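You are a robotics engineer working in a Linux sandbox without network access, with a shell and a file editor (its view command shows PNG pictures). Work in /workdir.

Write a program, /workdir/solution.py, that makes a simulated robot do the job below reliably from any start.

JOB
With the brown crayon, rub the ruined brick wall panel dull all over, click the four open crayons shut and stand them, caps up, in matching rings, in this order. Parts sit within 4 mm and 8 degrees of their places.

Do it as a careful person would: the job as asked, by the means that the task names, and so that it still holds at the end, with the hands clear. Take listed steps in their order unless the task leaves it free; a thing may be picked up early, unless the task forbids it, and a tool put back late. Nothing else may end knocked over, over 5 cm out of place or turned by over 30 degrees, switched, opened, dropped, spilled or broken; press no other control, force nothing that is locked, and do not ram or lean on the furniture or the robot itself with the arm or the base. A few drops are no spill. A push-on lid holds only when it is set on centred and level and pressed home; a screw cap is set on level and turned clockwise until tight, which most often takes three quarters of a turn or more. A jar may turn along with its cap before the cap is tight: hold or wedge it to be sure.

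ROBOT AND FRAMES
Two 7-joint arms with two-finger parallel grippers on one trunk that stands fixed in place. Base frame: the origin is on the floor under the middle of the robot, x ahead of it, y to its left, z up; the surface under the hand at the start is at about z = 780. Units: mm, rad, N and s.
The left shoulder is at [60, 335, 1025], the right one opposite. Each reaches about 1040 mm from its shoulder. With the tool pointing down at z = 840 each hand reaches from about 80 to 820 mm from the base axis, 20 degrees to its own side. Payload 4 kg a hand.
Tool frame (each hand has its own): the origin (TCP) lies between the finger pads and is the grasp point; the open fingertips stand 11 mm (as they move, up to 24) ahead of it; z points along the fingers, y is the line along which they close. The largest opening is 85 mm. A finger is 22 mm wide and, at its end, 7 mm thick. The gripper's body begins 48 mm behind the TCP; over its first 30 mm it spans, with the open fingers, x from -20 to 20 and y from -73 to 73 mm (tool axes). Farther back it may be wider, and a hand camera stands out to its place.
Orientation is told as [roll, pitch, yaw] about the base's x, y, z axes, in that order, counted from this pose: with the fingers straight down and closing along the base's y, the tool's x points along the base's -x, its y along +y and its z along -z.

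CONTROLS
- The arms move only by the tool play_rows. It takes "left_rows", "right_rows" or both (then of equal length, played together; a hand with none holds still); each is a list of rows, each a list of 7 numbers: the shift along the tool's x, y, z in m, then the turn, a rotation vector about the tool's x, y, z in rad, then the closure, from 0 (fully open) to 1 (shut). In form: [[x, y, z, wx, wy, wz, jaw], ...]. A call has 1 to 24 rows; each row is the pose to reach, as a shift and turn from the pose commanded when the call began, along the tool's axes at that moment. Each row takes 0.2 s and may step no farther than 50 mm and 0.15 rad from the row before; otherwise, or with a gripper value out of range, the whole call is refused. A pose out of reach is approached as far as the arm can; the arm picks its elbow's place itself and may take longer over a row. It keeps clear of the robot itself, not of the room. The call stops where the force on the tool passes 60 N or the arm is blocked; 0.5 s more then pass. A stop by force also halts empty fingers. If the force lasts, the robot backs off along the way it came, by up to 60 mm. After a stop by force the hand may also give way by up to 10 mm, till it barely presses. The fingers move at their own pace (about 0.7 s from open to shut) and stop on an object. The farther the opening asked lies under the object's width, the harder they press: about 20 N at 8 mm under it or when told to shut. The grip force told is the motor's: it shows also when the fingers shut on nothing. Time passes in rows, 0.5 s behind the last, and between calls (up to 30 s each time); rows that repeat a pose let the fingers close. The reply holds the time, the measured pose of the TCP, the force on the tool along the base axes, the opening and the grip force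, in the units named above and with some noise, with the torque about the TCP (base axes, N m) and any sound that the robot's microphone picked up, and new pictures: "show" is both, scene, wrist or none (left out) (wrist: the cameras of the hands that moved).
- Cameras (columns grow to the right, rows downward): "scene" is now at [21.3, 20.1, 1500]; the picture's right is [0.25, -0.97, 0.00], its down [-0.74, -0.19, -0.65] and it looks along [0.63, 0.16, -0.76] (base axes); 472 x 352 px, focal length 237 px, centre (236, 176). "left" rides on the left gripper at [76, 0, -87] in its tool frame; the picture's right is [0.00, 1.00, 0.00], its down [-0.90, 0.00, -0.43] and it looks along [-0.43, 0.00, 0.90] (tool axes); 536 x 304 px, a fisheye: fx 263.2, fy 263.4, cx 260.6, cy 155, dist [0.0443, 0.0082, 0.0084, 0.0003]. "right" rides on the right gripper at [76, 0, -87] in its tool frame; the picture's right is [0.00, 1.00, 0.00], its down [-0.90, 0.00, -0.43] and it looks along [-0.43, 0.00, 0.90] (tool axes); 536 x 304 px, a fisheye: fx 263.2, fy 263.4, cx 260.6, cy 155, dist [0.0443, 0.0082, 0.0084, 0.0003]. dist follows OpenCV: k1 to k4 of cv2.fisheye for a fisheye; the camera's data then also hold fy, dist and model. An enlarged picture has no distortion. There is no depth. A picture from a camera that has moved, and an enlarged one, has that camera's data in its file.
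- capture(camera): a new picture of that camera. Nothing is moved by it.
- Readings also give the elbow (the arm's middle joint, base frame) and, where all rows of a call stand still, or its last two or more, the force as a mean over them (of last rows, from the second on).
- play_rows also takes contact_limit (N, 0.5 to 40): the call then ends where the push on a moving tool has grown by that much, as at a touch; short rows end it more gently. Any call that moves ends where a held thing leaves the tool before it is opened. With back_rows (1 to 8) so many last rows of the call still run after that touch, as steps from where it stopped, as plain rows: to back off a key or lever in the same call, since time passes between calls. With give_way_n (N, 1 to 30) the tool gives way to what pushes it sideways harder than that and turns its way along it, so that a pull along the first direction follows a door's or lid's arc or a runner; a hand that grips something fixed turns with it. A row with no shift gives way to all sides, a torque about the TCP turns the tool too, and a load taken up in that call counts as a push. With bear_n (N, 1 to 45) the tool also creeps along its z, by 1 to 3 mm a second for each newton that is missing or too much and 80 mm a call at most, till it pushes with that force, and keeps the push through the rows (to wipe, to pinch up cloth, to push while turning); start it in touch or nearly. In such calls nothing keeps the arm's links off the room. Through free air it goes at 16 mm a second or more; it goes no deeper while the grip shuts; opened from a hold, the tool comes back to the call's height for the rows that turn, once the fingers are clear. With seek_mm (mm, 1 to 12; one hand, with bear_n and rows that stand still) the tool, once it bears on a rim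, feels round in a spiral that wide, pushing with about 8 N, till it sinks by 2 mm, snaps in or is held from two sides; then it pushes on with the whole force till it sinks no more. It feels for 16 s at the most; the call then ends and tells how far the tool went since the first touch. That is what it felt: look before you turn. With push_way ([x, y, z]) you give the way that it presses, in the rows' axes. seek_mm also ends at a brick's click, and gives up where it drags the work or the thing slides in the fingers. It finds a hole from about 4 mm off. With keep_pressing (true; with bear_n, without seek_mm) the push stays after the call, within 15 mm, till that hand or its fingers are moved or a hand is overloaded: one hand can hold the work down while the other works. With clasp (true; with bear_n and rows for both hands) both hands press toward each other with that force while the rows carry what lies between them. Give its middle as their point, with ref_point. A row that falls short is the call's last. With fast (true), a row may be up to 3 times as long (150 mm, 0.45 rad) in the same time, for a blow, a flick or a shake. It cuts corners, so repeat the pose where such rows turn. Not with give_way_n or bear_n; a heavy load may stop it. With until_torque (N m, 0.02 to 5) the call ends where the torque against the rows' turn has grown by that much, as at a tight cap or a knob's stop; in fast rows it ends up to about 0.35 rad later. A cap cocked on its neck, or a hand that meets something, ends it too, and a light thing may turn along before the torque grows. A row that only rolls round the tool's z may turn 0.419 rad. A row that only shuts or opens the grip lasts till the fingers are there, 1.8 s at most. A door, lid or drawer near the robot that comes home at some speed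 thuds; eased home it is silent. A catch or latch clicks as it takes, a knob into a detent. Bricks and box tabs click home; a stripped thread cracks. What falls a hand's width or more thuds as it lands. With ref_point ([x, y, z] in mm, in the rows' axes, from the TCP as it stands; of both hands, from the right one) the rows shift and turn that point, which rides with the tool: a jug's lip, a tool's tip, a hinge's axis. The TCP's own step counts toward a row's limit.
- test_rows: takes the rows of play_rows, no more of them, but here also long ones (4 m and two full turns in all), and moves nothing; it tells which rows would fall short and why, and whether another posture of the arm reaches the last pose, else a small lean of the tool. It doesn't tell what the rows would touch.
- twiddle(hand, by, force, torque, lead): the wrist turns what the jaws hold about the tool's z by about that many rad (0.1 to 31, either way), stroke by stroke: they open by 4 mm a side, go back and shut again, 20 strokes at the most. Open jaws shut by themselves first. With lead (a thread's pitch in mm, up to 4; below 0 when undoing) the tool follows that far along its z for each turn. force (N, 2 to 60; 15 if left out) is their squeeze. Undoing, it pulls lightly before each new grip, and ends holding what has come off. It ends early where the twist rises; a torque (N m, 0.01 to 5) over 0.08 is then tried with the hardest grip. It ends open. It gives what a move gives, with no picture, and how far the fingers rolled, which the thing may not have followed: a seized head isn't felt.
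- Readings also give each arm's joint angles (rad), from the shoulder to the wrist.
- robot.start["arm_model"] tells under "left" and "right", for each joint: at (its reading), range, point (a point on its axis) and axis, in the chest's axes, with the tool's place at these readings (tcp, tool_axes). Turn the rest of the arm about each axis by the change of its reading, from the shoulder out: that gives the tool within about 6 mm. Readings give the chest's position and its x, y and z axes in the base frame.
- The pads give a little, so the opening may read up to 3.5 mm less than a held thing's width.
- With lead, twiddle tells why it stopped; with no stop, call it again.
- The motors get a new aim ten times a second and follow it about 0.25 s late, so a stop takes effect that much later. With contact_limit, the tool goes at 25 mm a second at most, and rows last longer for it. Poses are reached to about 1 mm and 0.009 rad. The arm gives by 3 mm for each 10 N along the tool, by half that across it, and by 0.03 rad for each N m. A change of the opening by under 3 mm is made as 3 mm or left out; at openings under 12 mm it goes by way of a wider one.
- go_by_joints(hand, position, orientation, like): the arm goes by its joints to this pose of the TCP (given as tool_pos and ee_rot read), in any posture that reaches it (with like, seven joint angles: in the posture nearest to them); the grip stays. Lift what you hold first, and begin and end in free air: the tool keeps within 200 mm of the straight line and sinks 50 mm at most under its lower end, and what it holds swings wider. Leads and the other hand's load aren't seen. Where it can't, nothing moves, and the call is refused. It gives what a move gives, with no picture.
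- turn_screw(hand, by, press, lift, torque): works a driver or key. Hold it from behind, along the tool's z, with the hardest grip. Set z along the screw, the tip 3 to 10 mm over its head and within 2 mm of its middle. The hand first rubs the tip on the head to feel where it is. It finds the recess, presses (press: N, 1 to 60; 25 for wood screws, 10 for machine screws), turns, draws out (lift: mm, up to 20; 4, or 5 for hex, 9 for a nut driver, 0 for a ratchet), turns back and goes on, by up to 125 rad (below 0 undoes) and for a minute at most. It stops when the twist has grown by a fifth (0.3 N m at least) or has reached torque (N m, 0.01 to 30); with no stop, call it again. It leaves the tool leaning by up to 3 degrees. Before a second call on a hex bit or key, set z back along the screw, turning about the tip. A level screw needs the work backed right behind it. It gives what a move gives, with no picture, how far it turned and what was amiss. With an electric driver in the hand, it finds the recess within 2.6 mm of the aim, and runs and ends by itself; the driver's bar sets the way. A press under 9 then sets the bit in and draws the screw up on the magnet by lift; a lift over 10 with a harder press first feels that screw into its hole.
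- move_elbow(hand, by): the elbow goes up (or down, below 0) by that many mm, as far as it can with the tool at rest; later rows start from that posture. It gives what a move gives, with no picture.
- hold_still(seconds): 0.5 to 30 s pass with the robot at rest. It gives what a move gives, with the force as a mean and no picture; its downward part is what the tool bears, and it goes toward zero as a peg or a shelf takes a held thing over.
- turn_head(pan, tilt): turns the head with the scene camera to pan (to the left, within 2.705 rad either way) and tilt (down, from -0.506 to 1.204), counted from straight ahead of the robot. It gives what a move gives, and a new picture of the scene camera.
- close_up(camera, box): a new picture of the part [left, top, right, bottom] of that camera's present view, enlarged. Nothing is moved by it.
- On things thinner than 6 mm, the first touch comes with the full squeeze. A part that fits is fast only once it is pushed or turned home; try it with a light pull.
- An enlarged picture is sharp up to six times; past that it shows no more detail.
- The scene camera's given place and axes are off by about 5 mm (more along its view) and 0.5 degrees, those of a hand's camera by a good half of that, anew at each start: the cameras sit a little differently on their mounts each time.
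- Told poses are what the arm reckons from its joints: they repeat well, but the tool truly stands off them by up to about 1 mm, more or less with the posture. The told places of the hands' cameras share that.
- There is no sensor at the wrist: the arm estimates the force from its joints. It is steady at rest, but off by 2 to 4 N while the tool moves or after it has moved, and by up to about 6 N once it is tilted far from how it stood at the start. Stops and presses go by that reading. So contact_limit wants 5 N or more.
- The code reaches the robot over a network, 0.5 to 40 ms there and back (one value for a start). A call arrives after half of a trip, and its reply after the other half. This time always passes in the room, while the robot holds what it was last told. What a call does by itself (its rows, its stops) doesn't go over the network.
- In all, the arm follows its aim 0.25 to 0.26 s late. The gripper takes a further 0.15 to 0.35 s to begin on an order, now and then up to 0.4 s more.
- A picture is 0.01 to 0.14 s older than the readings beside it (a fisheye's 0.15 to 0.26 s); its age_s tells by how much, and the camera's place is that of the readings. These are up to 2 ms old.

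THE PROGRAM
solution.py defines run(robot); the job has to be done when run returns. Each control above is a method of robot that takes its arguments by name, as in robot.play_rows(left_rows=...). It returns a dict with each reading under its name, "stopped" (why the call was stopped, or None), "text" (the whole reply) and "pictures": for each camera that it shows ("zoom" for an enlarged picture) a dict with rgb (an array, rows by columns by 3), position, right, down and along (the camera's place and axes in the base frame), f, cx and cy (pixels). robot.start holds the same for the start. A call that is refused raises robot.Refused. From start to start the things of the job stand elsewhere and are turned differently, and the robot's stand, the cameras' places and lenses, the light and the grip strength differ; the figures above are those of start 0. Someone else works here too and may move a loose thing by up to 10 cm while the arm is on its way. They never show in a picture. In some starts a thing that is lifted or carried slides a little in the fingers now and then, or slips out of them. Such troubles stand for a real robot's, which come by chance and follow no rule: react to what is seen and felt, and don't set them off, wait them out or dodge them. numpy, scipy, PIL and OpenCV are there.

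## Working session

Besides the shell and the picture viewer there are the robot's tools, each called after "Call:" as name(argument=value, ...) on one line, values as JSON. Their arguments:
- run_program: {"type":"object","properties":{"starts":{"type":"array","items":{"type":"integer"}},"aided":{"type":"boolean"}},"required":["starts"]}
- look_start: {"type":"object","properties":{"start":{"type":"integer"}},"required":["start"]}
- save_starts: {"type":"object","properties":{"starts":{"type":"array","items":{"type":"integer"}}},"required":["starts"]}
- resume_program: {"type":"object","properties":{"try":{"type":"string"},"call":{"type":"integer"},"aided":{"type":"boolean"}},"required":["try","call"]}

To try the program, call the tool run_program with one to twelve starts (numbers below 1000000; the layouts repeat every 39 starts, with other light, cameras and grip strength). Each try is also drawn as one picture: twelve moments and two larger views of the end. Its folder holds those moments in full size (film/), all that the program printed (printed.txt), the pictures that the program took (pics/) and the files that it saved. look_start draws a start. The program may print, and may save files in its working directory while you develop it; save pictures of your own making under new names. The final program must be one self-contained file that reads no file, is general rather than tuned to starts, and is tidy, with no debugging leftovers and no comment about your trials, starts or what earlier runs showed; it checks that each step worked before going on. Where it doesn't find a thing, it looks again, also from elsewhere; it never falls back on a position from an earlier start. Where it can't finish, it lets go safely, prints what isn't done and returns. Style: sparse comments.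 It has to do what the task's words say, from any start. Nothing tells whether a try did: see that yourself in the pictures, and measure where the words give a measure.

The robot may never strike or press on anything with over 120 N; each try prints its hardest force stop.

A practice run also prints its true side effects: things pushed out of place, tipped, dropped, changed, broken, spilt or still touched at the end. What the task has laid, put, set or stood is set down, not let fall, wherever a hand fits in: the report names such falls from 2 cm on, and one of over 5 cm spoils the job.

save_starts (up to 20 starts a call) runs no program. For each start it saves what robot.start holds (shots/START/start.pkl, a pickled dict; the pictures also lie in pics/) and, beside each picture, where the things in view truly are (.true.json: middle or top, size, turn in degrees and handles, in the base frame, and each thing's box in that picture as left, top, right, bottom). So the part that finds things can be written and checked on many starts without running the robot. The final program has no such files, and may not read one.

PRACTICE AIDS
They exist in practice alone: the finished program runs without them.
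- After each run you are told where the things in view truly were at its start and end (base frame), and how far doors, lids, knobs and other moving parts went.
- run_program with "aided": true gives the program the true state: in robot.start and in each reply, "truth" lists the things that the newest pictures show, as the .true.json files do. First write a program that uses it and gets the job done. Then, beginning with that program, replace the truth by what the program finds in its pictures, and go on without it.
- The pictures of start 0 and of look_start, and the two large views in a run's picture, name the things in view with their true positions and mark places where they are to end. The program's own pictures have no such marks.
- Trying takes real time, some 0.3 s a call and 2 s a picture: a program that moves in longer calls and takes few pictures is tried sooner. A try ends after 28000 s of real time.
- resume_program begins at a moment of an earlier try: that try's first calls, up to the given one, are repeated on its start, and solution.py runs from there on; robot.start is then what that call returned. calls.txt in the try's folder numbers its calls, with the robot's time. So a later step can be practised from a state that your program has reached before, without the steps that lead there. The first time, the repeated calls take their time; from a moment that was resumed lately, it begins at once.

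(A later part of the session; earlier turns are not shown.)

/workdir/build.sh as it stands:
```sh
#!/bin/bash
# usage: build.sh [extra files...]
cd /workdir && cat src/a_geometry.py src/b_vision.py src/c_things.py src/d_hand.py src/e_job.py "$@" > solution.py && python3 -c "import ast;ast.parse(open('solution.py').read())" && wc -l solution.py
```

Call:
run_program(starts=[35102], aided=true)

```text
start 35102: the program ran to its end; ended at 847 s after 381 calls; force stops 0; side effects: none; picture: runs/040_start35102/film.png
truly, at the start (base frame, mm): brown crayon middle [579.0, -204.0, 794.0], turned -128.0 degrees; ruined brick wall panel middle [713.0, -145.0, 790.0], turned -104.0 degrees; crayon stand middle [710.0, 95.0, 810.0], turned -90.0 degrees; red crayon middle [605.0, 65.0, 794.0], turned 0.0 degrees; green crayon middle [550.0, 65.0, 794.0], turned 0.0 degrees; yellow crayon middle [825.0, -270.0, 794.0], turned 0.0 degrees; red crayon cap middle [680.0, -10.0, 794.0], turned 90.0 degrees; brown crayon cap middle [680.0, -290.0, 806.0], turned -90.0 degrees; green crayon cap middle [565.0, -60.0, 794.0], turned 90.0 degrees; yellow crayon cap middle [750.0, -260.0, 794.0], turned 90.0 degrees; brown crayon twist knob middle [547.0, -244.0, 794.0], turned to 1260.0 degrees (shut 0.0, open 1260.0); brown crayon stick middle [613.0, -162.0, 794.0], slid to 28.0 (shut 0.0, open 28.0); wet paste panel middle [570.0, -425.0, 782.0], turned -96.0 degrees; glass craft mat middle [695.0, -100.0, 783.0], turned -90.0 degrees; green crayon stick middle [550.0, 26.0, 794.0], slid to 14.0 (shut 0.0, open 28.0); green crayon twist knob middle [550.0, 117.0, 794.0], turned to 630.0 degrees (shut 0.0, open 1260.0)
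truly, at the end (base frame, mm): brown crayon middle [370.0, 50.0, 787.0], turned 0.0 degrees; ruined brick wall panel middle [714.0, -145.0, 790.0], turned -104.0 degrees; crayon stand middle [710.0, 95.0, 810.0], turned -90.0 degrees; red crayon middle [605.0, 65.0, 794.0], turned 0.0 degrees; green crayon middle [550.0, 65.0, 794.0], turned 0.0 degrees; yellow crayon middle [825.0, -270.0, 794.0], turned 0.0 degrees; red crayon cap middle [680.0, -10.0, 794.0], turned 90.0 degrees; brown crayon cap middle [680.0, -290.0, 806.0], turned -90.0 degrees; green crayon cap middle [565.0, -60.0, 794.0], turned 90.0 degrees; yellow crayon cap middle [750.0, -260.0, 794.0], turned 90.0 degrees; blank grey board middle [565.0, 380.0, 781.0], turned -93.0 degrees; glazed brick panel middle [575.0, 230.0, 782.0], turned -85.0 degrees; paste spreader middle [575.0, 500.0, 784.0], turned -12.0 degrees; glass craft mat middle [696.0, -100.0, 783.0], turned -90.0 degrees; yellow crayon twist knob middle [825.0, -218.0, 794.0], turned to 630.0 degrees (shut 0.0, open 1260.0); green crayon twist knob middle [550.0, 117.0, 794.0], turned to 630.0 degrees (shut 0.0, open 1260.0)
truly, parts that move: brown crayon twist knob turns from 0 (shut) to 1260 (open) degrees: 1260 at the start, 1202.2 to 1260 on the way, 1202.2 at the end; brown crayon stick slides from 0 (shut) to 28 (open) mm: 28 at the start, 26.7 to 28 on the way, 26.7 at the end; green crayon stick slides from 0 (shut) to 28 (open) mm: 14 at the start, 14 to 14 on the way, 14 at the end; green crayon twist knob turns from 0 (shut) to 1260 (open) degrees: 630 at the start, 630 to 630 on the way, 630 at the end; red crayon twist knob turns from 0 (shut) to 1260 (open) degrees: 630 at the start, 630 to 630 on the way, 630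 at the end; red crayon stick slides from 0 (shut) to 28 (open) mm: 14 at the start, 14 to 14 on the way, 14 at the end; white crayon twist knob turns from 0 (shut) to 1260 (open) degrees: 630 at the start, 630 to 630 on the way, 630 at the end; yellow crayon twist knob turns from 0 (shut) to 1260 (open) degrees: 630 at the start, 630 to 630 on the way, 630 at the end
Traceback (most recent call last):
  File "solution.py", line 1606, in work
    self.try_to(step)
    ~~~~~~~~~~~^^^^^^
  File "solution.py", line 1594, in try_to
    step()
    ~~~~^^
  File "solution.py", line 1806, in stop
    def stop(self, colour): raise SystemExit('enough')
                            ^^^^^^^^^^^^^^^^^^^^^^^^^^
SystemExit: enough
```

```bash
cd /workdir; ./build.sh; grep "STAND\|==" runs/040_start35102/dev.txt | cut -c1-200
```

```text
1614 solution.py
[47 123s] == rub right
[51 130s] STAND [710.0, 95.0, 810.0] -90.0 right [ 670.  -200.3 1069.1] -> [ 535.6 -259.9  860.7] other [370.5 340.1 929.2] take
[55 135s] STAND [710.0, 95.0, 810.0] -90.0 right [ 535.5 -259.9  860.7] -> [ 584.9 -197.8  831.5] other [370.5 340.2 929.3] close_on
[57 138s] STAND [710.0, 95.0, 810.0] -90.0 right [ 584.8 -197.9  832.8] -> [ 584.2 -197.2  810.8] other [370.5 340.1 929.3] g
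[60 142s] STAND [710.0, 95.0, 810.0] -90.0 right [ 584.4 -197.1  811.8] -> [ 584.  -197.3  836.8] other [370.5 340.1 929.2] close_on
[61 147s] STAND [710.0, 95.0, 810.0] -90.0 right [ 584.  -197.3  836.8] -> [ 370.1 -340.5  875.1] other [370.5 340.1 929.2] rest
[63 152s] STAND [710.0, 95.0, 810.0] -90.0 left [370.5 340.1 929.2] -> [716.  -49.2 903.8] other [ 370.1 -340.5  875.1] hold_panel
[67 158s] STAND [710.0, 95.0, 810.0] -90.0 left [715.9 -49.1 904.1] -> [730.7 -77.2 831.1] other [ 370.1 -340.5  875.1] hold_panel
[68 160s] STAND [710.0, 95.0, 810.0] -90.0 left [730.7 -77.2 831.1] -> [731.5 -76.4 818.7] other [ 370.1 -340.5  875.1] g
[72 166s] STAND [710.0, 95.0, 810.0] -90.0 right [ 369.7 -340.4  875.4] -> [ 692.1 -165.2  883.7] other [732.  -76.5 818.4] rub
[74 168s] STAND [710.0, 95.0, 810.0] -90.0 right [ 698.1 -165.   883.8] -> [ 692.4 -159.1  882.6] other [732.  -76.5 818.4] idle_force
[75 169s] STAND [710.0, 95.0, 810.0] -90.0 right [ 692.4 -159.1  882.6] -> [ 685.8 -165.2  884.9] other [732.1 -76.5 818.4] idle_force
[76 170s] STAND [710.0, 95.0, 810.0] -90.0 right [ 685.8 -165.2  884.9] -> [ 692.1 -171.7  882.8] other [732.1 -76.5 818.4] idle_force
[77 171s] STAND [710.0, 95.0, 810.0] -90.0 right [ 692.1 -171.7  882.8] -> [ 697.7 -146.   865.1] other [732.1 -76.5 818.4] check_wax
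[80 174s] STAND [710.0, 95.0, 810.0] -90.0 right [ 697.7 -146.   865.1] -> [ 630.7 -199.7  865.6] other [732.1 -76.5 818.4] rub
[81 176s] STAND [710.0, 95.0, 810.0] -90.0 right [ 630.7 -199.7  865.6] -> [ 631.8 -199.3  855.1] other [732.1 -76.5 818.4] g
[104 263s] STAND [710.0, 95.0, 810.0] -90.0 right [ 729.5 -222.2  854. ] -> [ 729.6 -224.3  869.3] other [732.7 -77.  818.6] g
[106 265s] STAND [710.0, 95.0, 810.0] -90.0 right [ 729.6 -224.3  869.3] -> [ 697.2 -147.2  864.5] other [732.7 -77.  818.6] check_wax
[109 268s] STAND [710.0, 95.0, 810.0] -90.0 right [ 697.2 -147.2  864.5] -> [ 632.1 -201.5  865.4] other [732.7 -77.  818.6] rub
[110 269s] STAND [710.0, 95.0, 810.0] -90.0 right [ 632.1 -201.5  865.4] -> [ 631.7 -200.9  854.1] other [732.7 -77.  818.6] g
[133 356s] STAND [710.0, 95.0, 810.0] -90.0 right [ 730.2 -224.9  853.5] -> [ 729.4 -226.4  868.2] other [733.  -77.3 818.6] g
[135 358s] STAND [710.0, 95.0, 810.0] -90.0 right [ 729.4 -226.4  868.2] -> [ 696.7 -147.3  864.8] other [733.  -77.3 818.6] check_wax
[138 361s] STAND [710.0, 95.0, 810.0] -90.0 right [ 696.7 -147.3  864.8] -> [ 631.5 -201.6  865.5] other [733.1 -77.3 818.6] rub
[139 363s] STAND [710.0, 95.0, 810.0] -90.0 right [ 631.5 -201.6  865.5] -> [ 631.5 -201.   853.7] other [733.1 -77.3 818.6] g
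[162 450s] STAND [710.0, 95.0, 810.0] -90.0 right [ 728.4 -225.9  853.2] -> [ 728.6 -226.8  867.9] other [733.2 -77.4 818.7] g
[164 452s] STAND [710.0, 95.0, 810.0] -90.0 right [ 728.6 -226.8  867.9] -> [ 698.  -148.3  865. ] other [733.2 -77.4 818.7] check_wax
[167 455s] STAND [710.0, 95.0, 810.0] -90.0 left [733.2 -77.4 818.7] -> [731.4 -76.8 848.6] other [ 698.1 -148.2  864.9] g
[167 455s] == lay right
[168 458s] STAND [710.0, 95.0, 810.0] -90.0 left [731.4 -76.8 848.6] -> [730.9  22.6 869.7] other [ 698.1 -148.3  864.9] rest
[169 463s] STAND [710.0, 95.0, 810.0] -90.0 left [730.9  22.6 869.7] -> [369.1 339.  930.6] other [ 698.  -148.2  864.9] rest
[171 468s] STAND [710.0, 95.0, 810.0] -90.0 right [ 698.  -148.2  864.9] -> [361.5  50.2 832.1] other [369.2 339.  930.6] lay
[173 470s] STAND [710.0, 95.0, 810.0] -90.0 right [361.5  50.2 832.1] -> [360.8  49.7 816.4] other [369.2 339.  930.6] lay
[174 471s] STAND [710.0, 95.0, 810.0] -90.0 right [360.8  49.7 816.4] -> [360.6  50.4 805.3] other [369.1 339.  930.6] g
[178 476s] STAND [710.0, 95.0, 810.0] -90.0 right [360.7  50.2 806.3] -> [360.4  50.4 851.2] other [369.2 339.  930.6] lay
[178 476s] == rub left
[179 481s] STAND [710.0, 95.0, 810.0] -90.0 right [360.4  50.4 851.2] -> [ 369.  -339.9  930.8] other [369.1 339.  930.6] rest
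[182 486s] STAND [710.0, 95.0, 810.0] -90.0 left [369.1 339.  930.6] -> [440.2  50.4 853.9] other [ 369.  -339.9  930.8] take
[186 492s] STAND [710.0, 95.0, 810.0] -90.0 left [440.2  50.5 853.9] -> [362.   49.1 826.1] other [ 369.  -339.9  930.7] close_on
[188 495s] STAND [710.0, 95.0, 810.0] -90.0 left [361.1  49.2 826.3] -> [360.7  50.3 805. ] other [ 369.  -339.9  930.8] g
[191 498s] STAND [710.0, 95.0, 810.0] -90.0 left [360.7  50.2 805.8] -> [361.1  49.5 831.4] other [ 369.  -339.9  930.8] close_on
[192 503s] STAND [710.0, 95.0, 810.0] -90.0 left [361.1  49.5 831.4] -> [370.  339.7 875.4] other [ 369.  -339.9  930.8] rest
[194 509s] STAND [710.0, 95.0, 810.0] -90.0 right [ 369.  -339.9  930.8] -> [ 669.9 -234.7  903.9] other [370.  339.7 875.4] hold_panel
[198 515s] STAND [710.0, 95.0, 810.0] -90.0 right [ 670.1 -234.9  904.1] -> [ 694.1 -214.1  831.3] other [370.  339.7 875.4] hold_panel
[199 517s] STAND [710.0, 95.0, 810.0] -90.0 right [ 694.1 -214.1  831.3] -> [ 694.2 -213.4  816.9] other [370.  339.7 875.4] g
[204 526s] STAND [710.0, 95.0, 810.0] -90.0 left [369.6 339.8 875.5] -> [ 703.1 -116.3  883.1] other [ 694.5 -213.2  816.7] rub
[207 530s] STAND [710.0, 95.0, 810.0] -90.0 left [ 703.4 -111.6  883.2] -> [ 696.6 -115.8  882.7] other [ 694.6 -213.2  816.7] idle_force
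[208 531s] STAND [710.0, 95.0, 810.0] -90.0 left [ 696.6 -115.8  882.7] -> [ 703.7 -121.8  883.7] other [ 694.6 -213.2  816.7] idle_force
[209 532s] STAND [710.0, 95.0, 810.0] -90.0 left [ 703.7 -121.8  883.7] -> [ 698.  -136.3  865.1] other [ 694.6 -213.2  816.7] check_wax
[212 535s] STAND [710.0, 95.0, 810.0] -90.0 left [ 698.  -136.3  865.1] -> [665.4 -56.6 865.2] other [ 694.6 -213.2  816.7] rub
[213 536s] STAND [710.0, 95.0, 810.0] -90.0 left [665.4 -56.6 865.2] -> [666.6 -57.  854.3] other [ 694.6 -213.2  816.7] g
[236 624s] STAND [710.0, 95.0, 810.0] -90.0 left [763.1 -84.6 853.4] -> [764.  -81.5 865.7] other [ 695.  -213.   816.9] g
[238 625s] STAND [710.0, 95.0, 810.0] -90.0 left [764.  -81.5 865.7] -> [ 698.  -135.7  865.9] other [ 695.  -213.   816.9] check_wax
[241 628s] STAND [710.0, 95.0, 810.0] -90.0 left [ 698.  -135.7  865.9] -> [665.9 -56.6 864.2] other [ 695.  -213.   816.9] rub
[242 630s] STAND [710.0, 95.0, 810.0] -90.0 left [665.9 -56.6 864.2] -> [666.5 -57.1 853.3] other [ 695.  -213.   816.9] g
[265 717s] STAND [710.0, 95.0, 810.0] -90.0 left [763.5 -78.9 853.6] -> [763.5 -79.1 866.4] other [ 695.2 -212.8  816.7] g
[267 719s] STAND [710.0, 95.0, 810.0] -90.0 left [763.5 -79.1 866.4] -> [ 697.5 -135.8  866.1] other [ 695.2 -212.8  816.7] check_wax
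[270 722s] STAND [710.0, 95.0, 810.0] -90.0 left [ 697.5 -135.8  866.1] -> [666.1 -56.9 864. ] other [ 695.2 -212.8  816.7] rub
[271 724s] STAND [710.0, 95.0, 810.0] -90.0 left [666.1 -56.9 864. ] -> [665.6 -57.3 853.1] other [ 695.2 -212.8  816.7] g
[294 811s] STAND [710.0, 95.0, 810.0] -90.0 left [762.6 -84.7 853.4] -> [762.5 -82.6 866.8] other [ 695.4 -212.7  816.7] g
[296 812s] STAND [710.0, 95.0, 810.0] -90.0 left [762.5 -82.6 866.8] -> [ 698.7 -135.4  864.7] other [ 695.4 -212.7  816.7] check_wax
[299 815s] STAND [710.0, 95.0, 810.0] -90.0 right [ 695.4 -212.7  816.7] -> [ 695.1 -212.7  852.6] other [ 699.2 -135.2  864.8] g
[299 815s] == lay left
[300 818s] STAND [710.0, 95.0, 810.0] -90.0 right [ 695.1 -212.7  852.6] -> [ 695.  -312.8  860.1] other [ 699.2 -135.2  864.7] rest
[301 823s] STAND [710.0, 95.0, 810.0] -90.0 right [ 695.  -312.8  860.1] -> [ 370.2 -340.5  930.9] other [ 699.1 -135.2  864.8] rest
[303 828s] STAND [710.0, 95.0, 810.0] -90.0 left [ 699.1 -135.2  864.8] -> [361.6  51.3 834.3] other [ 370.2 -340.4  930.8] lay
[305 830s] STAND [710.0, 95.0, 810.0] -90.0 left [361.6  51.3 834.3] -> [360.6  49.6 816.2] other [ 370.2 -340.5  930.8] lay
[306 831s] STAND [710.0, 95.0, 810.0] -90.0 left [360.6  49.6 816.2] -> [360.8  49.5 806.1] other [ 370.2 -340.5  930.8] g
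[310 836s] STAND [710.0, 95.0, 810.0] -90.0 left [361.   49.5 806.9] -> [361.4  50.  851.8] other [ 370.2 -340.4  930.8] lay
[311 840s] STAND [710.0, 95.0, 810.0] -90.0 left [361.4  50.  851.8] -> [369.3 339.9 930.9] other [ 370.3 -340.4  930.8] rest
[312 846s] STAND [710.0, 95.0, 810.0] -90.0 right [ 370.3 -340.4  930.8] -> [ 670.2 -200.1 1070. ] other [369.3 339.7 930.8] look_down
```

```bash
cd /workdir; ls; cmp solution.py bak/solution_1150.py && echo same; wc -l solution.py src/*.py
```

```text
bak
build.sh
dev
pics
runs
shots
solution.py
src
start0
tools
view
same
  1614 solution.py
   167 src/a_geometry.py
   420 src/b_vision.py
   107 src/c_things.py
   242 src/d_hand.py
   678 src/e_job.py
  3228 total
```

```bash
cd /workdir; cat src/d_hand.py
```

```text
# ---------------------------------------------------------------- one arm

def straight(start, end, step=35.0):
    """Poses from start (left out) to end, in steps that a row may take."""
    (p, R), (q, S) = start, end
    twist = Rotation.from_matrix(R.T @ S).as_rotvec()
    n = max(1, math.ceil(apart(p, q) / step), math.ceil(np.linalg.norm(twist) / 0.12))
    return [(p + (q - p) * k / n, R @ turn(twist * k / n)) for k in range(1, n + 1)]


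def yaw_and_lean(R):
    cross = np.cross(-UP, R[:, 2])
    lean = cross * angle_between(-UP, R[:, 2]) / max(np.linalg.norm(cross), 1e-9)
    return bearing(-turn(-lean) @ R[:, 0]), lean


class Hand:
    def __init__(self, job, name):
        self.job, self.name = job, name
        self.side = 1 if name == 'left' else -1
        self.shoulder = np.array([60.0, 335.0 * self.side, 1025.0])
        self.jaw = 0.0
        self.held = None
        self.lens = job.readings['pictures'][name]
        self.camera_shift, self.gains = np.zeros(3), 1.0

    def reading(self, key):
        return np.array(self.job.readings[f'{self.name}_{key}'], float)

    @property
    def pos(self):
        return self.reading('tool_pos')

    @property
    def rot(self):
        return Rotation.from_euler('xyz', self.reading('ee_rot')).as_matrix() @ pointing_down(0)

    @property
    def pose(self):
        return self.pos, self.rot

    @property
    def gap(self):
        return float(self.reading('finger_gap'))

    @property
    def rod(self):
        """What the hand holds, in the base frame."""
        return self.held.carried(self.rot, self.pos)

    def rows(self, poses):
        p, R = self.pose
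        return {self.name + '_rows': [
            [float(v) for v in (*(R.T @ (q - p) / 1000), *Rotation.from_matrix(R.T @ S).as_rotvec(), self.jaw)]
            for q, S in poses]}

    def play(self, poses, **options):
        for k in range(0, len(poses), 24):
            part = poses[k:k + 24]
            reply = self.job.call('play_rows', **self.rows(part), **options)
            self.job.check_holds()
            if reply['stopped'] and 'contact_limit' in options:
                break
            strayed = apart(self.pos, part[-1][0]) > 12 or np.trace(self.rot.T @ part[-1][1]) < 2.99
            if reply['stopped'] or (strayed and not options):
                raise Trouble(f'the {self.name} hand did not get there: {reply["stopped"] or "it fell short"}')
        return reply

    def move(self, p, R=None, step=25.0):
        path = straight(self.pose, (p, self.rot if R is None else R), step)
        self.play(path + path[-1:])

    def lift(self, height):
        """Straight up, also out of a push, during which the hand's aim lies deeper than the hand."""
        self.play(straight(self.pose, (self.pos + height * UP, self.rot), 12.0), show='none')

    def settle(self, p, R, within=0.5):
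        for _ in range(3):
            self.move(p, R, 10.0)
            if apart(self.pos, p) < within:
                break

    def feel(self, p, R, limit=5.0):
        """Go toward p until the hand meets something; tells whether it did."""
        return bool(self.play(straight(self.pose, (p, R), 4.0), contact_limit=limit)['stopped'])

    def touch_down(self, p, R, past):
        """Feel for what is expected at p. An early stop may be noise in the force, so it is tried again."""
        for _ in range(3):
            touched = self.feel(p - past * UP, R)
            if self.pos[2] < p[2] + 4.5:
                break
        return touched

    def bear(self, poses, force, **options):
        return self.play(poses, bear_n=force, push_way=[float(v) for v in self.rot.T @ -UP], **options)

    def idle_force(self):
        """The upward force that the arm reads here in free air; it differs from one move to the next."""
        p, forces = self.pos, []
        for way in (X, Y, -X, -Y):
            self.move(p + 6 * way)
            forces.append(self.reading('ft_force')[2])
        return np.mean(forces)

    def set_gap(self, gap):
        self.jaw = 1 - gap / 85
        self.play([self.pose] * 2)

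    def windup(self, p, R):
        """How far the hand is turned from the end of the last joint's range, where the camera faces the shoulder."""
        outward = bearing(p - 300 * R[:, 2] - self.shoulder)
        return (self.side * (yaw_and_lean(R)[0] - outward) + 0.3) % (2 * math.pi) - 0.3

    def hull(self, gap=None):
        """Spheres (x, y, z, radius) around the hand and what it holds."""
        half = (max(self.gap, 85 * (1 - self.jaw)) if gap is None else gap) / 2
        spheres = [(0, way * (half + y), z, r) for way in (1, -1) for y, z, r in ((3, 12, 13), (12, -30, 22))]
        spheres += [(0, 0, z, 50) for z in (-95, -160, -230, -300)] + [(*(CAMERA + y * Y), 28) for y in (-30, 30)]
        if self.held:
            spheres += [(*point, RADIUS) for point in self.held.points(6)]
        return np.array(spheres, float)

    def clearance(self, p, R, gap, target):
        """The room between the hand at that pose and the other hand or any thing but its target."""
        other = self.job.other(self)
        mine, theirs = self.hull(gap), other.hull()
        centres = mine[:, :3] @ R.T + p
        gaps = [np.linalg.norm(centres[:, None] - (theirs[:, :3] @ other.rot.T + other.pos), axis=-1) - theirs[:, 3]]
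        for centre, radius, top in self.job.obstacles(target):
            beside = np.linalg.norm((centres - centre)[:, :2], axis=1) - radius
            gaps.append(np.hypot(np.maximum(beside, 0), np.maximum(centres[:, 2] - top, 0)))
        return (np.column_stack(gaps).min(1) - mine[:, 3]).min()

    def choose(self, options, poses, gap=None, target=None, least=TIGHT, enough=4.0):
        """The first option whose poses are in reach and clear of everything, else the roomiest in reach."""
        rooms = [min(enough, *(self.clearance(*pose, gap, target) for pose in poses(option))) for option in options]
        for k in np.argsort(np.negative(rooms), kind='stable'):
            if rooms[k] > least and self.reaches(*poses(options[k])):
                return options[k]
        return None

    def clear_height(self, p, R, hull):
        """The lowest height at which the hand, turned so, passes over everything at p."""
        offsets = hull[:, :3] @ R.T
        floor = np.full(len(hull), MAT + 26)
        for centre, radius, top in self.job.obstacles():
            near = np.linalg.norm((p + offsets - centre)[:, :2], axis=1) < radius + hull[:, 3] + 15
            floor[near] = np.maximum(floor[near], top + 14)
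        return (floor + hull[:, 3] - offsets[:, 2]).max()

    def route(self, p, R):
        """Corners of a way to p, R that passes over everything and turns the wrist within its range."""
        start, S = self.pose
        (yaw0, lean0), (yaw1, lean1) = yaw_and_lean(S), yaw_and_lean(R)
        wound = self.windup(start, S)
        wound += 2 * math.pi * round((math.pi - self.reading('joint angles')[6] - wound) / (2 * math.pi))
        yaw1 += 2 * math.pi * round((self.side * (self.windup(p, R) - wound) - (yaw1 - yaw0)) / (2 * math.pi))
        hull, way = self.hull(), []
        for t in np.linspace(0, 1, 25):
            q = start + t * (p - start)
            Q = turn(lean0 + t * (lean1 - lean0)) @ pointing_down(yaw0 + t * (yaw1 - yaw0))
            way.append((q, Q, self.clear_height(q, Q, hull)))
        top = max(z for *_, z in way)
        ends = np.linspace(max(top, start[2]), max(top, p[2]), len(way))
        return [(flat(q) + z * UP, Q) for (q, Q, _), z in zip(way, ends)][::3] + [(p, R)]

    def reaches(self, *poses):
        if any(apart(p - 300 * R[:, 2], self.shoulder) > 830 for p, R in poses):
            return False
        reply = self.job.call('test_rows', **self.rows(self.route(*poses[0]) + list(poses[1:])))
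        return 'every row is in reach' in reply['text'].lower()

    def travel(self, p, R):
        up, *over, down = self.route(p, R)
        path = straight(self.pose, up, 20.0) + [up]
        for pose in over:
            path += straight(path[-1], pose)
        self.play(path + path[-1:] + straight(path[-1], down, 20.0) + [down])

    def rest(self):
        """Out of the other hand's way; near it, the hand first goes aside and only then turns."""
        if self.pos[1] * self.side > 290 and self.pos[0] < 420:
            return
        if apart(self.pos, self.job.other(self).pos) < 220:
            p = self.pos + 100 * self.side * Y
            self.travel(flat(p) + max(p[2], self.clear_height(p, self.rot, self.hull())) * UP, self.rot)
        p, R = np.array([370.0, 340.0 * self.side, 0.0]), pointing_down(self.side)
        self.travel(p + UP * (self.clear_height(p, R, self.hull()) if self.held else 930.0), R)

    def unwind(self):
        """Where the arm is twisted, go by the joints to an easy posture, high up and to the side."""
        easy = np.array([0.0, 0.0, 0.0, 1.55, 0.0, 1.6, 2.1])
        if np.all(np.abs(self.reading('joint angles') - easy) < [1.3, 1.6, 1.3, 9, 1.3, 1.6, 9]):
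            return
        if self.pos[2] < 990:
            self.job.other(self).rest()
            self.play(straight(self.pose, (flat(self.pos) + 1000 * UP, self.rot)), show='none')
        with suppress(Trouble):
            self.job.call('go_by_joints', hand=self.name, position=[400.0, 340.0 * self.side, 1080.0],
                          orientation=[0.0, 0.0, float(self.side)], like=easy.tolist())

    def view(self, points=None, margin=20.0):
        """A picture of the hand's camera: all of it, or enlarged around these points."""
        if points is None:
            picture = self.job.call('capture', camera=self.name)['pictures'][self.name]
        else:
            lens = self.lens
            size = np.array(lens['rgb'].shape[1::-1])
            axes = np.array([[0, 1, 0], [-0.903, 0, -0.431], [-0.431, 0, 0.903]])
            seen = ((np.reshape(points, (-1, 3)) - self.pos) @ self.rot - CAMERA - self.camera_shift) @ axes.T
            uv = project(lens, seen)
            border = margin * lens['f'] / np.linalg.norm(seen, axis=1).min()
            half = min(np.ptp(uv, axis=0).max() / 2 + border, size[1] / 2)
            middle = np.clip((uv.min(0) + uv.max(0)) / 2, half, size - half)
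            box = [int(v) for v in (*(middle - half), *(middle + half))]
            picture = self.job.call('close_up', camera=self.name, box=box)['pictures']['zoom']
        return View(picture, self.rot @ self.camera_shift, self.gains)

    def hover(self, point, R, distance=200.0):
        """The pose from which the camera has the point well in view."""
        return point - R @ (CAMERA + distance * np.array([-0.35, 0, 0.937])), R

    def calibrate(self):
        found = []
        for x, y in ((305, 150), (320, 250), (350, 60), (280, 200)):
            self.travel(np.array([x, y * self.side, 880.0]), pointing_down(0.15 * self.side))
            p, R = self.pose
            view = self.view(p + np.array([[11, 48, 11], [-11, -48, -12]]) @ R.T, 10)
            found.append(finger_shift(view, p, R, self.gap))
            if found[-1][0] > 0.8:
                break
        self.camera_shift = max(found, key=lambda t: t[0])[1]

    def inspect(self, views=(), search=True):
        """Measure anew how the rod sits in the fingers; the first view has to be this hand's own."""
        score, held = fit_held(self.held, *self.pose, views or [self.view(self.rod.points(), 22)], search)
        if score < 0.25:
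            raise Trouble(f'the {held.name} is not seen as it should be in the fingers')
        self.held = held
```

```bash
cd /workdir; cat src/e_job.py | head -400
```

```text
# ---------------------------------------------------------------- the job

@dataclass
class Grip:
    """Take a rod at its place s, with that end (1: tip, -1: knob) ahead and the hand slanted or rolled."""
    s: float
    slant: float = 0.0
    ahead: int = 1
    roll: float = 0.0

    def pose(self, rod, hand):
        outward = bearing(rod.centre - hand.shoulder)
        if rod.upright:
            axis = np.array([0.64, 0.0, 0.768])
            held = replace(rod, centre=14.0 * UP + 8.2 * axis, axis=axis)
            return held.hand_pose(0.0, rod.centre, rod.axis, level(outward + hand.side * (1.2 + self.roll)))
        sin, cos = math.sin(self.slant), math.cos(self.slant)
        lowest = np.array([-11.0 if self.slant else 0.0, 0.0, FINGERTIP])
        axis = self.ahead * np.array([cos, 0.0, sin])
        held = replace(rod, centre=lowest + 6.0 * np.array([sin, 0.0, -cos]) - self.s * axis, axis=axis)
        across = np.cross(UP, rod.axis)
        across *= np.sign(across @ level(outward))
        return held.hand_pose(0.0, rod.centre, rod.axis, math.tan(self.roll) * across - UP)

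    def variants(self, rod):
        return [replace(self, roll=roll) for roll in (0.0, -0.4, 0.4, -0.85)] if rod.upright else [self]


def moving_grips(rod):
    """Any grip that will do to carry the rod; a rolled hand reaches farther."""
    if rod.upright:
        return [Grip(0.0, roll=roll) for roll in (0.0, -0.4, 0.4, -0.85, 0.9, 1.4)]
    aside = 12.0 if rod.kind == 'cap' else 28.0
    return [Grip(s, 0.0, ahead, roll) for s in (0.0, -aside, aside)
            for roll in (0.0, 0.1, 0.17, 0.24, 0.32, 0.42) for ahead in (1, -1)]


RUBBING_GRIP = Grip(17.0, math.radians(45))
CAPPING_GRIP = Grip(8.0)
CAP_GRIP = Grip(-8.0)
STANDING_GRIP = Grip(14.0, math.radians(45), -1)
MEETING = np.array([400.0, -70.0, 835.0])
LOOKOUTS = ((590, 150), (670, 200), (590, 20), (500, 130), (400, 110), (560, 320), (330, 260))
SIZES = {'panel': 115, 'stand': 80, 'crayon': 95, 'cap': 45}
SURE, LIKELY = 0.6, 0.42
RUBBING_FORCE, RIM, SWEEPS = 3.5, 4.5, 3


def around(point, reach):
    return point[0] - reach, point[0] + reach, point[1] - reach, point[1] + reach


def circle(point, radius):
    return ring_outline([point], radius)[0]


class Job:
    def __init__(self, robot):
        self.robot, self.readings = robot, robot.start
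        self.left, self.right = self.hands = Hand(self, 'left'), Hand(self, 'right')
        self.places, self.doubted = {}, set()
        self.table_views, self.blocked = [], []
        self.mistakes, self.snags = defaultdict(list), defaultdict(list)
        self.sweeps, self.sweeps_wanted = Counter(), SWEEPS
        self.fresh = self.viewpoint = None
        self.shut, self.stood = set(), set()
        self.dull = self.clicked = self.unsettled = False

    def call(self, control, **arguments):
        try:
            reply = getattr(self.robot, control)(**arguments)
        except self.robot.Refused as refusal:
            raise Trouble(f'{control} was refused: {refusal}') from None
        if 'left_tool_pos' in reply:
            self.readings = reply
        for sound in re.findall('snap|click|pop', str(reply.get('heard'))):
            self.clicked = sound != 'pop'
        return reply

    def other(self, hand):
        return self.left if hand is self.right else self.right

    def rods(self):
        return [thing for thing in self.places.values() if isinstance(thing, Rod)]

    def lose(self, rod):
        self.places[rod.name] = replace(rod, centre=flat(rod.centre) + MAT * UP, axis=level(bearing(rod.axis)))
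        self.doubted.add(rod.name)

    def check_holds(self):
        for hand in self.hands:
            if hand.held and hand.gap < 9:
                rod, hand.held = hand.rod, None
                self.lose(rod)
                raise Trouble(f'the {rod.name} slipped out of the fingers')

    def obstacles(self, target=None):
        """Upright cylinders (place, radius, top) around the things."""
        found = [(point, RADIUS, point[2] + (0.0 if rod.upright else RADIUS))
                 for rod in self.rods() if rod is not target for point in rod.points(7)]
        stand = self.places.get('stand')
        if stand:
            found += [(ring, 34.0, STAND_TOP) for ring in stand.rings.values()]
            found += [(stand.rings[colour], RADIUS, STAND_TOP + 100) for colour in self.stood]
        return found

    # ------------------------------------------------------------ finding things

    def find(self, name, view, area):
        """Candidates for the thing in this view, the best first, each with its score."""
        if name in ('panel', 'stand'):
            found = (find_panel if name == 'panel' else find_stand)(view, area)
        else:
            colour, part = name.split()
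            odds = {'shut': 1.0, 'open': 0.72} if colour in self.shut else {'open': 1.0}
            if part == 'cap':
                odds = {'cap': 1.0}
            found = [(score * odds[kind], rod) for kind in odds
                     for score, rod in find_rods(view, area, colour, kind, self.places.get('panel'))
                     if not self.taken(rod, view.eye)]
        return sorted(((score * self.trust(name, thing.centre), thing) for score, thing in found), key=lambda t: -t[0])

    def trust(self, name, point):
        """Lower where the thing was thought to be before, and was not."""
        return (1.0, 0.75, 0.6)[min(2, sum(apart(point, wrong) < 15 for wrong in self.mistakes[name]))]

    def doubt(self, name):
        self.mistakes[name].append(self.places[name].centre)
        self.doubted.add(name)

    def taken(self, rod, eye):
        """Whether the stand fills that place in the picture or, for a cap, its crayon does."""
        stand, crayon = self.places.get('stand'), self.places.get(rod.colour + ' crayon')
        # The stand's reflection in the mat looks like a brown cap.
        heights = np.linspace(2 * MAT - STAND_TOP if rod.name == 'brown cap' else MAT, STAND_TOP, 9)
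        sight = rod.centre + np.outer(heights - rod.centre[2], eye - rod.centre) / (eye[2] - rod.centre[2])
        if stand and np.linalg.norm((sight - stand.centre)[:, :2], axis=1).min() < 58:
            return True
        return rod.kind == 'cap' and crayon and crayon.name not in self.doubted and rod.distance(crayon) < 8

    def look_down(self, hand, x, y):
        self.other(hand).rest()
        p = np.array([x, y, 1070.0])
        R = pointing_down(hand.side * max(0.0, hand.side * bearing(p - hand.shoulder) + 0.3))
        hand.jaw = 0.0
        hand.travel(p, R)
        hand.move(hand.pos)
        return hand.view()

    def judge(self, name, hand, point):
        """The best candidate in an enlarged view of that place."""
        size = SIZES[name.split()[-1]]
        return next(iter(self.find(name, hand.view(circle(point, size), 0), around(point, size))), (0.0, None))

    def spot(self, name, hand, wide):
        """Take candidates from a wide view and judge each in an enlarged one. Returns the best."""
        hint = self.places.get(name) or self.places.get('panel')
        found = [(score - (0.001 * max(0.0, apart(thing.centre, hint.centre) - 220) if hint else 0), thing.centre)
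                 for score, thing in self.find(name, wide, BENCH)]
        tried, best = [], (0.0, None)
        for score, point in sorted(found, key=lambda t: -t[0]):
            steep = angle_between(wide.eye - point, UP) < 0.72
            if score > 0.3 and steep and len(tried) < 3 and best[0] < SURE and all(apart(point, p) > 30 for p in tried):
                tried.append(point)
                best = max(best, self.judge(name, hand, point), key=lambda t: t[0])
        return best

    def note(self, name, thing):
        self.places[name] = thing
        self.doubted.discard(name)
        if isinstance(thing, Rod) and thing.kind == 'open' and thing.colour in self.shut:
            self.shut.remove(thing.colour)

    def unknown(self, names):
        return [name for name in names if name not in self.places or name in self.doubted]

    def lookouts(self, name):
        """High viewpoints of the free hands, those nearest to where the thing was last seen first."""
        lookouts = [(hand, x, y * hand.side) for x, y in LOOKOUTS for hand in self.hands if not hand.held]
        if name in self.places:
            lookouts.sort(key=lambda t: apart(t[1:], self.places[name].centre[:2]))
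        return lookouts

    def search(self, names):
        """Look from one viewpoint after another until these things are found."""
        lookouts = self.lookouts(names[0])
        best = dict.fromkeys(names, (0.0, None))
        for count, (hand, x, y) in enumerate(lookouts, 1):
            if not self.unknown(names):
                return
            wide = self.look_down(hand, x, y)
            for name in self.unknown(names):
                best[name] = score, thing = max(best[name], self.spot(name, hand, wide), key=lambda t: t[0])
                if score > (SURE if count < len(lookouts) else LIKELY):
                    self.note(name, thing)

    def where(self, name):
        self.search([name])
        if self.unknown([name]):
            raise Trouble(f'the {name} is not to be seen')
        return self.places[name]

    def look_again(self, hand, name):
        """A near look at a thing from where the hand is. Tells whether it has kept its place."""
        old = self.places[name]
        score, new = self.judge(name, hand, old.centre)
        if score > LIKELY and apart(new.centre, old.centre) < 12:
            self.note(name, new)
            return not isinstance(new, Rod) or (new.axis @ old.axis > 0.96 and new.kind == old.kind)
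        self.doubt(name)
        if score < SURE:
            score, new = self.spot(name, hand, hand.view())
        if score > SURE:
            self.note(name, new)
        return False

    def survey(self):
        for hand in self.hands:
            self.other(hand).rest()
            hand.calibrate()
            view = self.look_down(hand, 400, 110 * hand.side)
            hand.gains = white_gains(view)
            self.table_views.append(view)
        self.search(['stand', 'panel'] + [f'{colour} {part}' for part in ('crayon', 'cap') for colour in COLOURS])
        self.where('stand')
        self.fresh = self.panel_redness()

    # ------------------------------------------------------------ taking and laying down

    def over(self, hand, rod, grip):
        """Where to look at the rod from before taking it; a standing cap shows best from above."""
        R = grip.pose(rod, hand)[1]
        return hand.hover(rod.points().mean(0), pointing_down(yaw_and_lean(R)[0]) if rod.upright else R)

    def first_grip(self, hand, rod, grips, least):
        def poses(grip):
            p, R = grip.pose(rod, hand)
            return [self.over(hand, rod, grip), (p, R), (p - 6 * UP, R)]

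        self.other(hand).rest()
        untried = [grip for grip in grips if sum(apart(rod.at(grip.s), snag) < 8 for snag in self.snags[rod.name]) < 2]
        return hand.choose(untried, poses, 30, rod, least)

    def take(self, hand, name, grips, least):
        """Pick the thing up with the first grip that is in reach and has that much room; False if there is none."""
        for _ in range(4):
            rod = self.where(name)
            grip = self.first_grip(hand, rod, grips(rod), least)
            if not grip:
                return False
            hand.jaw = 0.0
            hand.travel(*self.over(hand, rod, grip))
            hand.move(hand.pos)
            if self.look_again(hand, name):
                self.close_on(hand, self.places[name], grip)
                return True
        raise Trouble(f'the {name} does not lie still')

    def close_on(self, hand, rod, grip):
        p, R = grip.pose(rod, hand)
        back = -30 * R[:, 2] if rod.upright else 20 * UP
        hand.set_gap(36 if rod.upright else 30)
        if rod.upright:
            hand.move(p + back + 35 * UP, R)
        hand.move(p + back, R)
        hand.settle(p + back, R, 1.0)
        if rod.upright:
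            hand.touch_down(p, R, 0)
        else:
            hand.touch_down(p, R, 9)
            if grip.roll:
                hand.set_gap(20)
                hand.touch_down(p, R, 9)
            hand.move(hand.pos + 1.0 * UP)
        if apart(hand.pos, p) < 10:
            hand.set_gap(0)
        if not 11 < hand.gap < 18:
            self.snags[rod.name].append(rod.at(grip.s))
            if len(self.snags[rod.name]) % 3 == 0:
                self.doubt(rod.name)
            hand.set_gap(max(hand.gap, 30))
            hand.move(hand.pos + 2 * back)
            raise Trouble(f'the fingers did not get round the {rod.name}')
        p, R = hand.pose
        held = rod.carried(R.T, -R.T @ p)
        hand.held = replace(held, centre=held.centre * [1, 0, 1], axis=unit(held.axis * [1, 0, 1]))
        del self.places[rod.name]
        self.mistakes[rod.name], self.snags[rod.name] = [], []
        hand.move(p + 25 * UP, step=12.0)

    def free_place(self, rod, wish, axis):
        """The nearest place to wish on bare table, with room for the fingers."""
        along, across = np.meshgrid(np.arange(rod.span[0] - 12, rod.span[1] + 13, 4), np.arange(-28, 29, 4))
        patch = along.reshape(-1, 1) * axis + across.reshape(-1, 1) * np.cross(UP, axis)
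        grid = itertools.product(range(330, 431, 10), range(-300, 371, 10))
        for x, y in sorted(grid, key=lambda t: math.hypot(2 * (t[0] - wish[0]), t[1] - wish[1])):
            place = replace(rod, centre=np.array([x, y, TABLE + RADIUS]), axis=axis)
            if (all(place.distance(other) > 44 for other in self.rods() + self.blocked)
                    and any(view.bare(patch + [x, y, TABLE]) for view in self.table_views)):
                return place
        raise Trouble('there is no free place on the table')

    def lay(self, hand, taker):
        """Lay what the hand holds on the table, at a place and heading that suit the hand that takes it next."""
        wish, heading = (370, 50 if taker is self.left else -130), math.pi
        if hand.held.kind == 'shut':
            wish, heading = (370, 240 if hand is self.left else 50), math.pi / 4
        self.other(hand).rest()
        for change in (0.0, 0.6, -0.6, 1.3, -1.3, math.pi):
            place = self.free_place(hand.held, wish, level(heading + change))
            p, R = hand.held.hand_pose(0.0, place.centre, place.axis, -UP)
            if hand.reaches((p + 28 * UP, R), (p - 8 * UP, R)):
                break
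        hand.travel(p + 28 * UP, R)
        with suppress(Trouble):
            hand.inspect()
        p, R = hand.held.hand_pose(0.0, place.centre, place.axis, -UP)
        p[2] = max(p[2], TABLE + FINGERTIP * -R[2, 2] + 11 * abs(R[2, 0]))
        hand.move(p + 12 * UP, R)
        if not hand.touch_down(p, R, 14) or hand.pos[2] > p[2] + 9:
            self.blocked.append(place)
            hand.move(p + 30 * UP)
            raise Trouble(f'the {place.name} did not come to lie on the table')
        hand.move(hand.pos + 0.8 * UP)
        self.places[place.name], hand.held = place, None
        hand.set_gap(20)
        hand.set_gap(34)
        hand.move(hand.pos + 45 * UP)

    def bring_within_reach(self, hand, name, grip):
        """If the hand cannot take the thing like that, have either hand lay it, or what hems it in, on free table."""
        rod = self.where(name)
        if self.first_grip(hand, rod, grip.variants(rod), ROOMY):
            return
        near = [other.name for other in self.rods() if other is not rod and rod.distance(other) < 35]
        helpers = sorted((h for h in self.hands if not h.held), key=lambda h: apart(h.shoulder, rod.centre))
        for least, thing, helper in itertools.product((ROOMY, TIGHT), [name, *near], helpers):
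            if self.take(helper, thing, moving_grips, least):
                self.lay(helper, hand)
                return
        self.doubt(name)
        self.snags[name] = []
        raise Trouble(f'the {name} is out of reach')

    def fetch(self, hand, name, grip):
        for _ in range(4):
            self.bring_within_reach(hand, name, grip)
            if self.take(hand, name, grip.variants, ROOMY):
                return
        raise Trouble(f'the {name} is out of reach')

    # ------------------------------------------------------------ rubbing

    def hold_panel(self, hand):
        """Press the shut fingers on this hand's end of the panel."""
        def pose(option):
            v, heading, lean = option
            panel = self.places['panel']
            fingers = math.sin(lean) * level(panel.angle - math.pi / 2 - hand.side * heading) - math.cos(lean) * UP
            R = frame(np.cross(np.cross(fingers, UP), fingers), fingers)
            return panel.at(hand.side * (panel.half[0] - 12), v) - R @ [-11, 0, FINGERTIP], R

        def above(option):
            return hand.hover(self.places['panel'].centre, pose(option)[1], 250)

        for _ in range(5):
            self.where('panel')
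            self.other(hand).rest()
            hand.jaw = 0.0
            options = list(itertools.product((0.0, -30.0, 30.0), (1.35, 1.05, 0.75, 1.65), (0.8, 0.65)))
            option = hand.choose(options, lambda option: [above(option), pose(option)], 0)
            if not option:
                raise Trouble('there is no room to hold the panel')
            hand.travel(*above(option))
            hand.move(hand.pos)
            if not self.look_again(hand, 'panel'):
                continue
            p, R = pose(option)
            hand.set_gap(0)
            hand.travel(p + 14 * UP, R)
            if hand.touch_down(p, R, 10) and abs(hand.pos[2] - p[2]) < 4.5:
                hand.bear([hand.pose] * 5, 15.0, keep_pressing=True)
                if self.panel_stays(hand):
                    return
            hand.lift(45)
        raise Trouble('the panel could not be held down')

    def panel_stays(self, holder):
        old = self.places['panel']
        score, new = fit_panel(holder.view(), old)
        if score > 0.35:
            self.places['panel'] = new
        return score > 0.35 and apart(new.centre, old.centre) < 8

    def lanes(self, hand, skew):
        """Zigzag strokes over this hand's half of the panel, as (u, v) points; each sweep lies between the others."""
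        length, width = (half - RIM for half in self.places['panel'].half)
        us = np.linspace(length, -4.0, 17)
```

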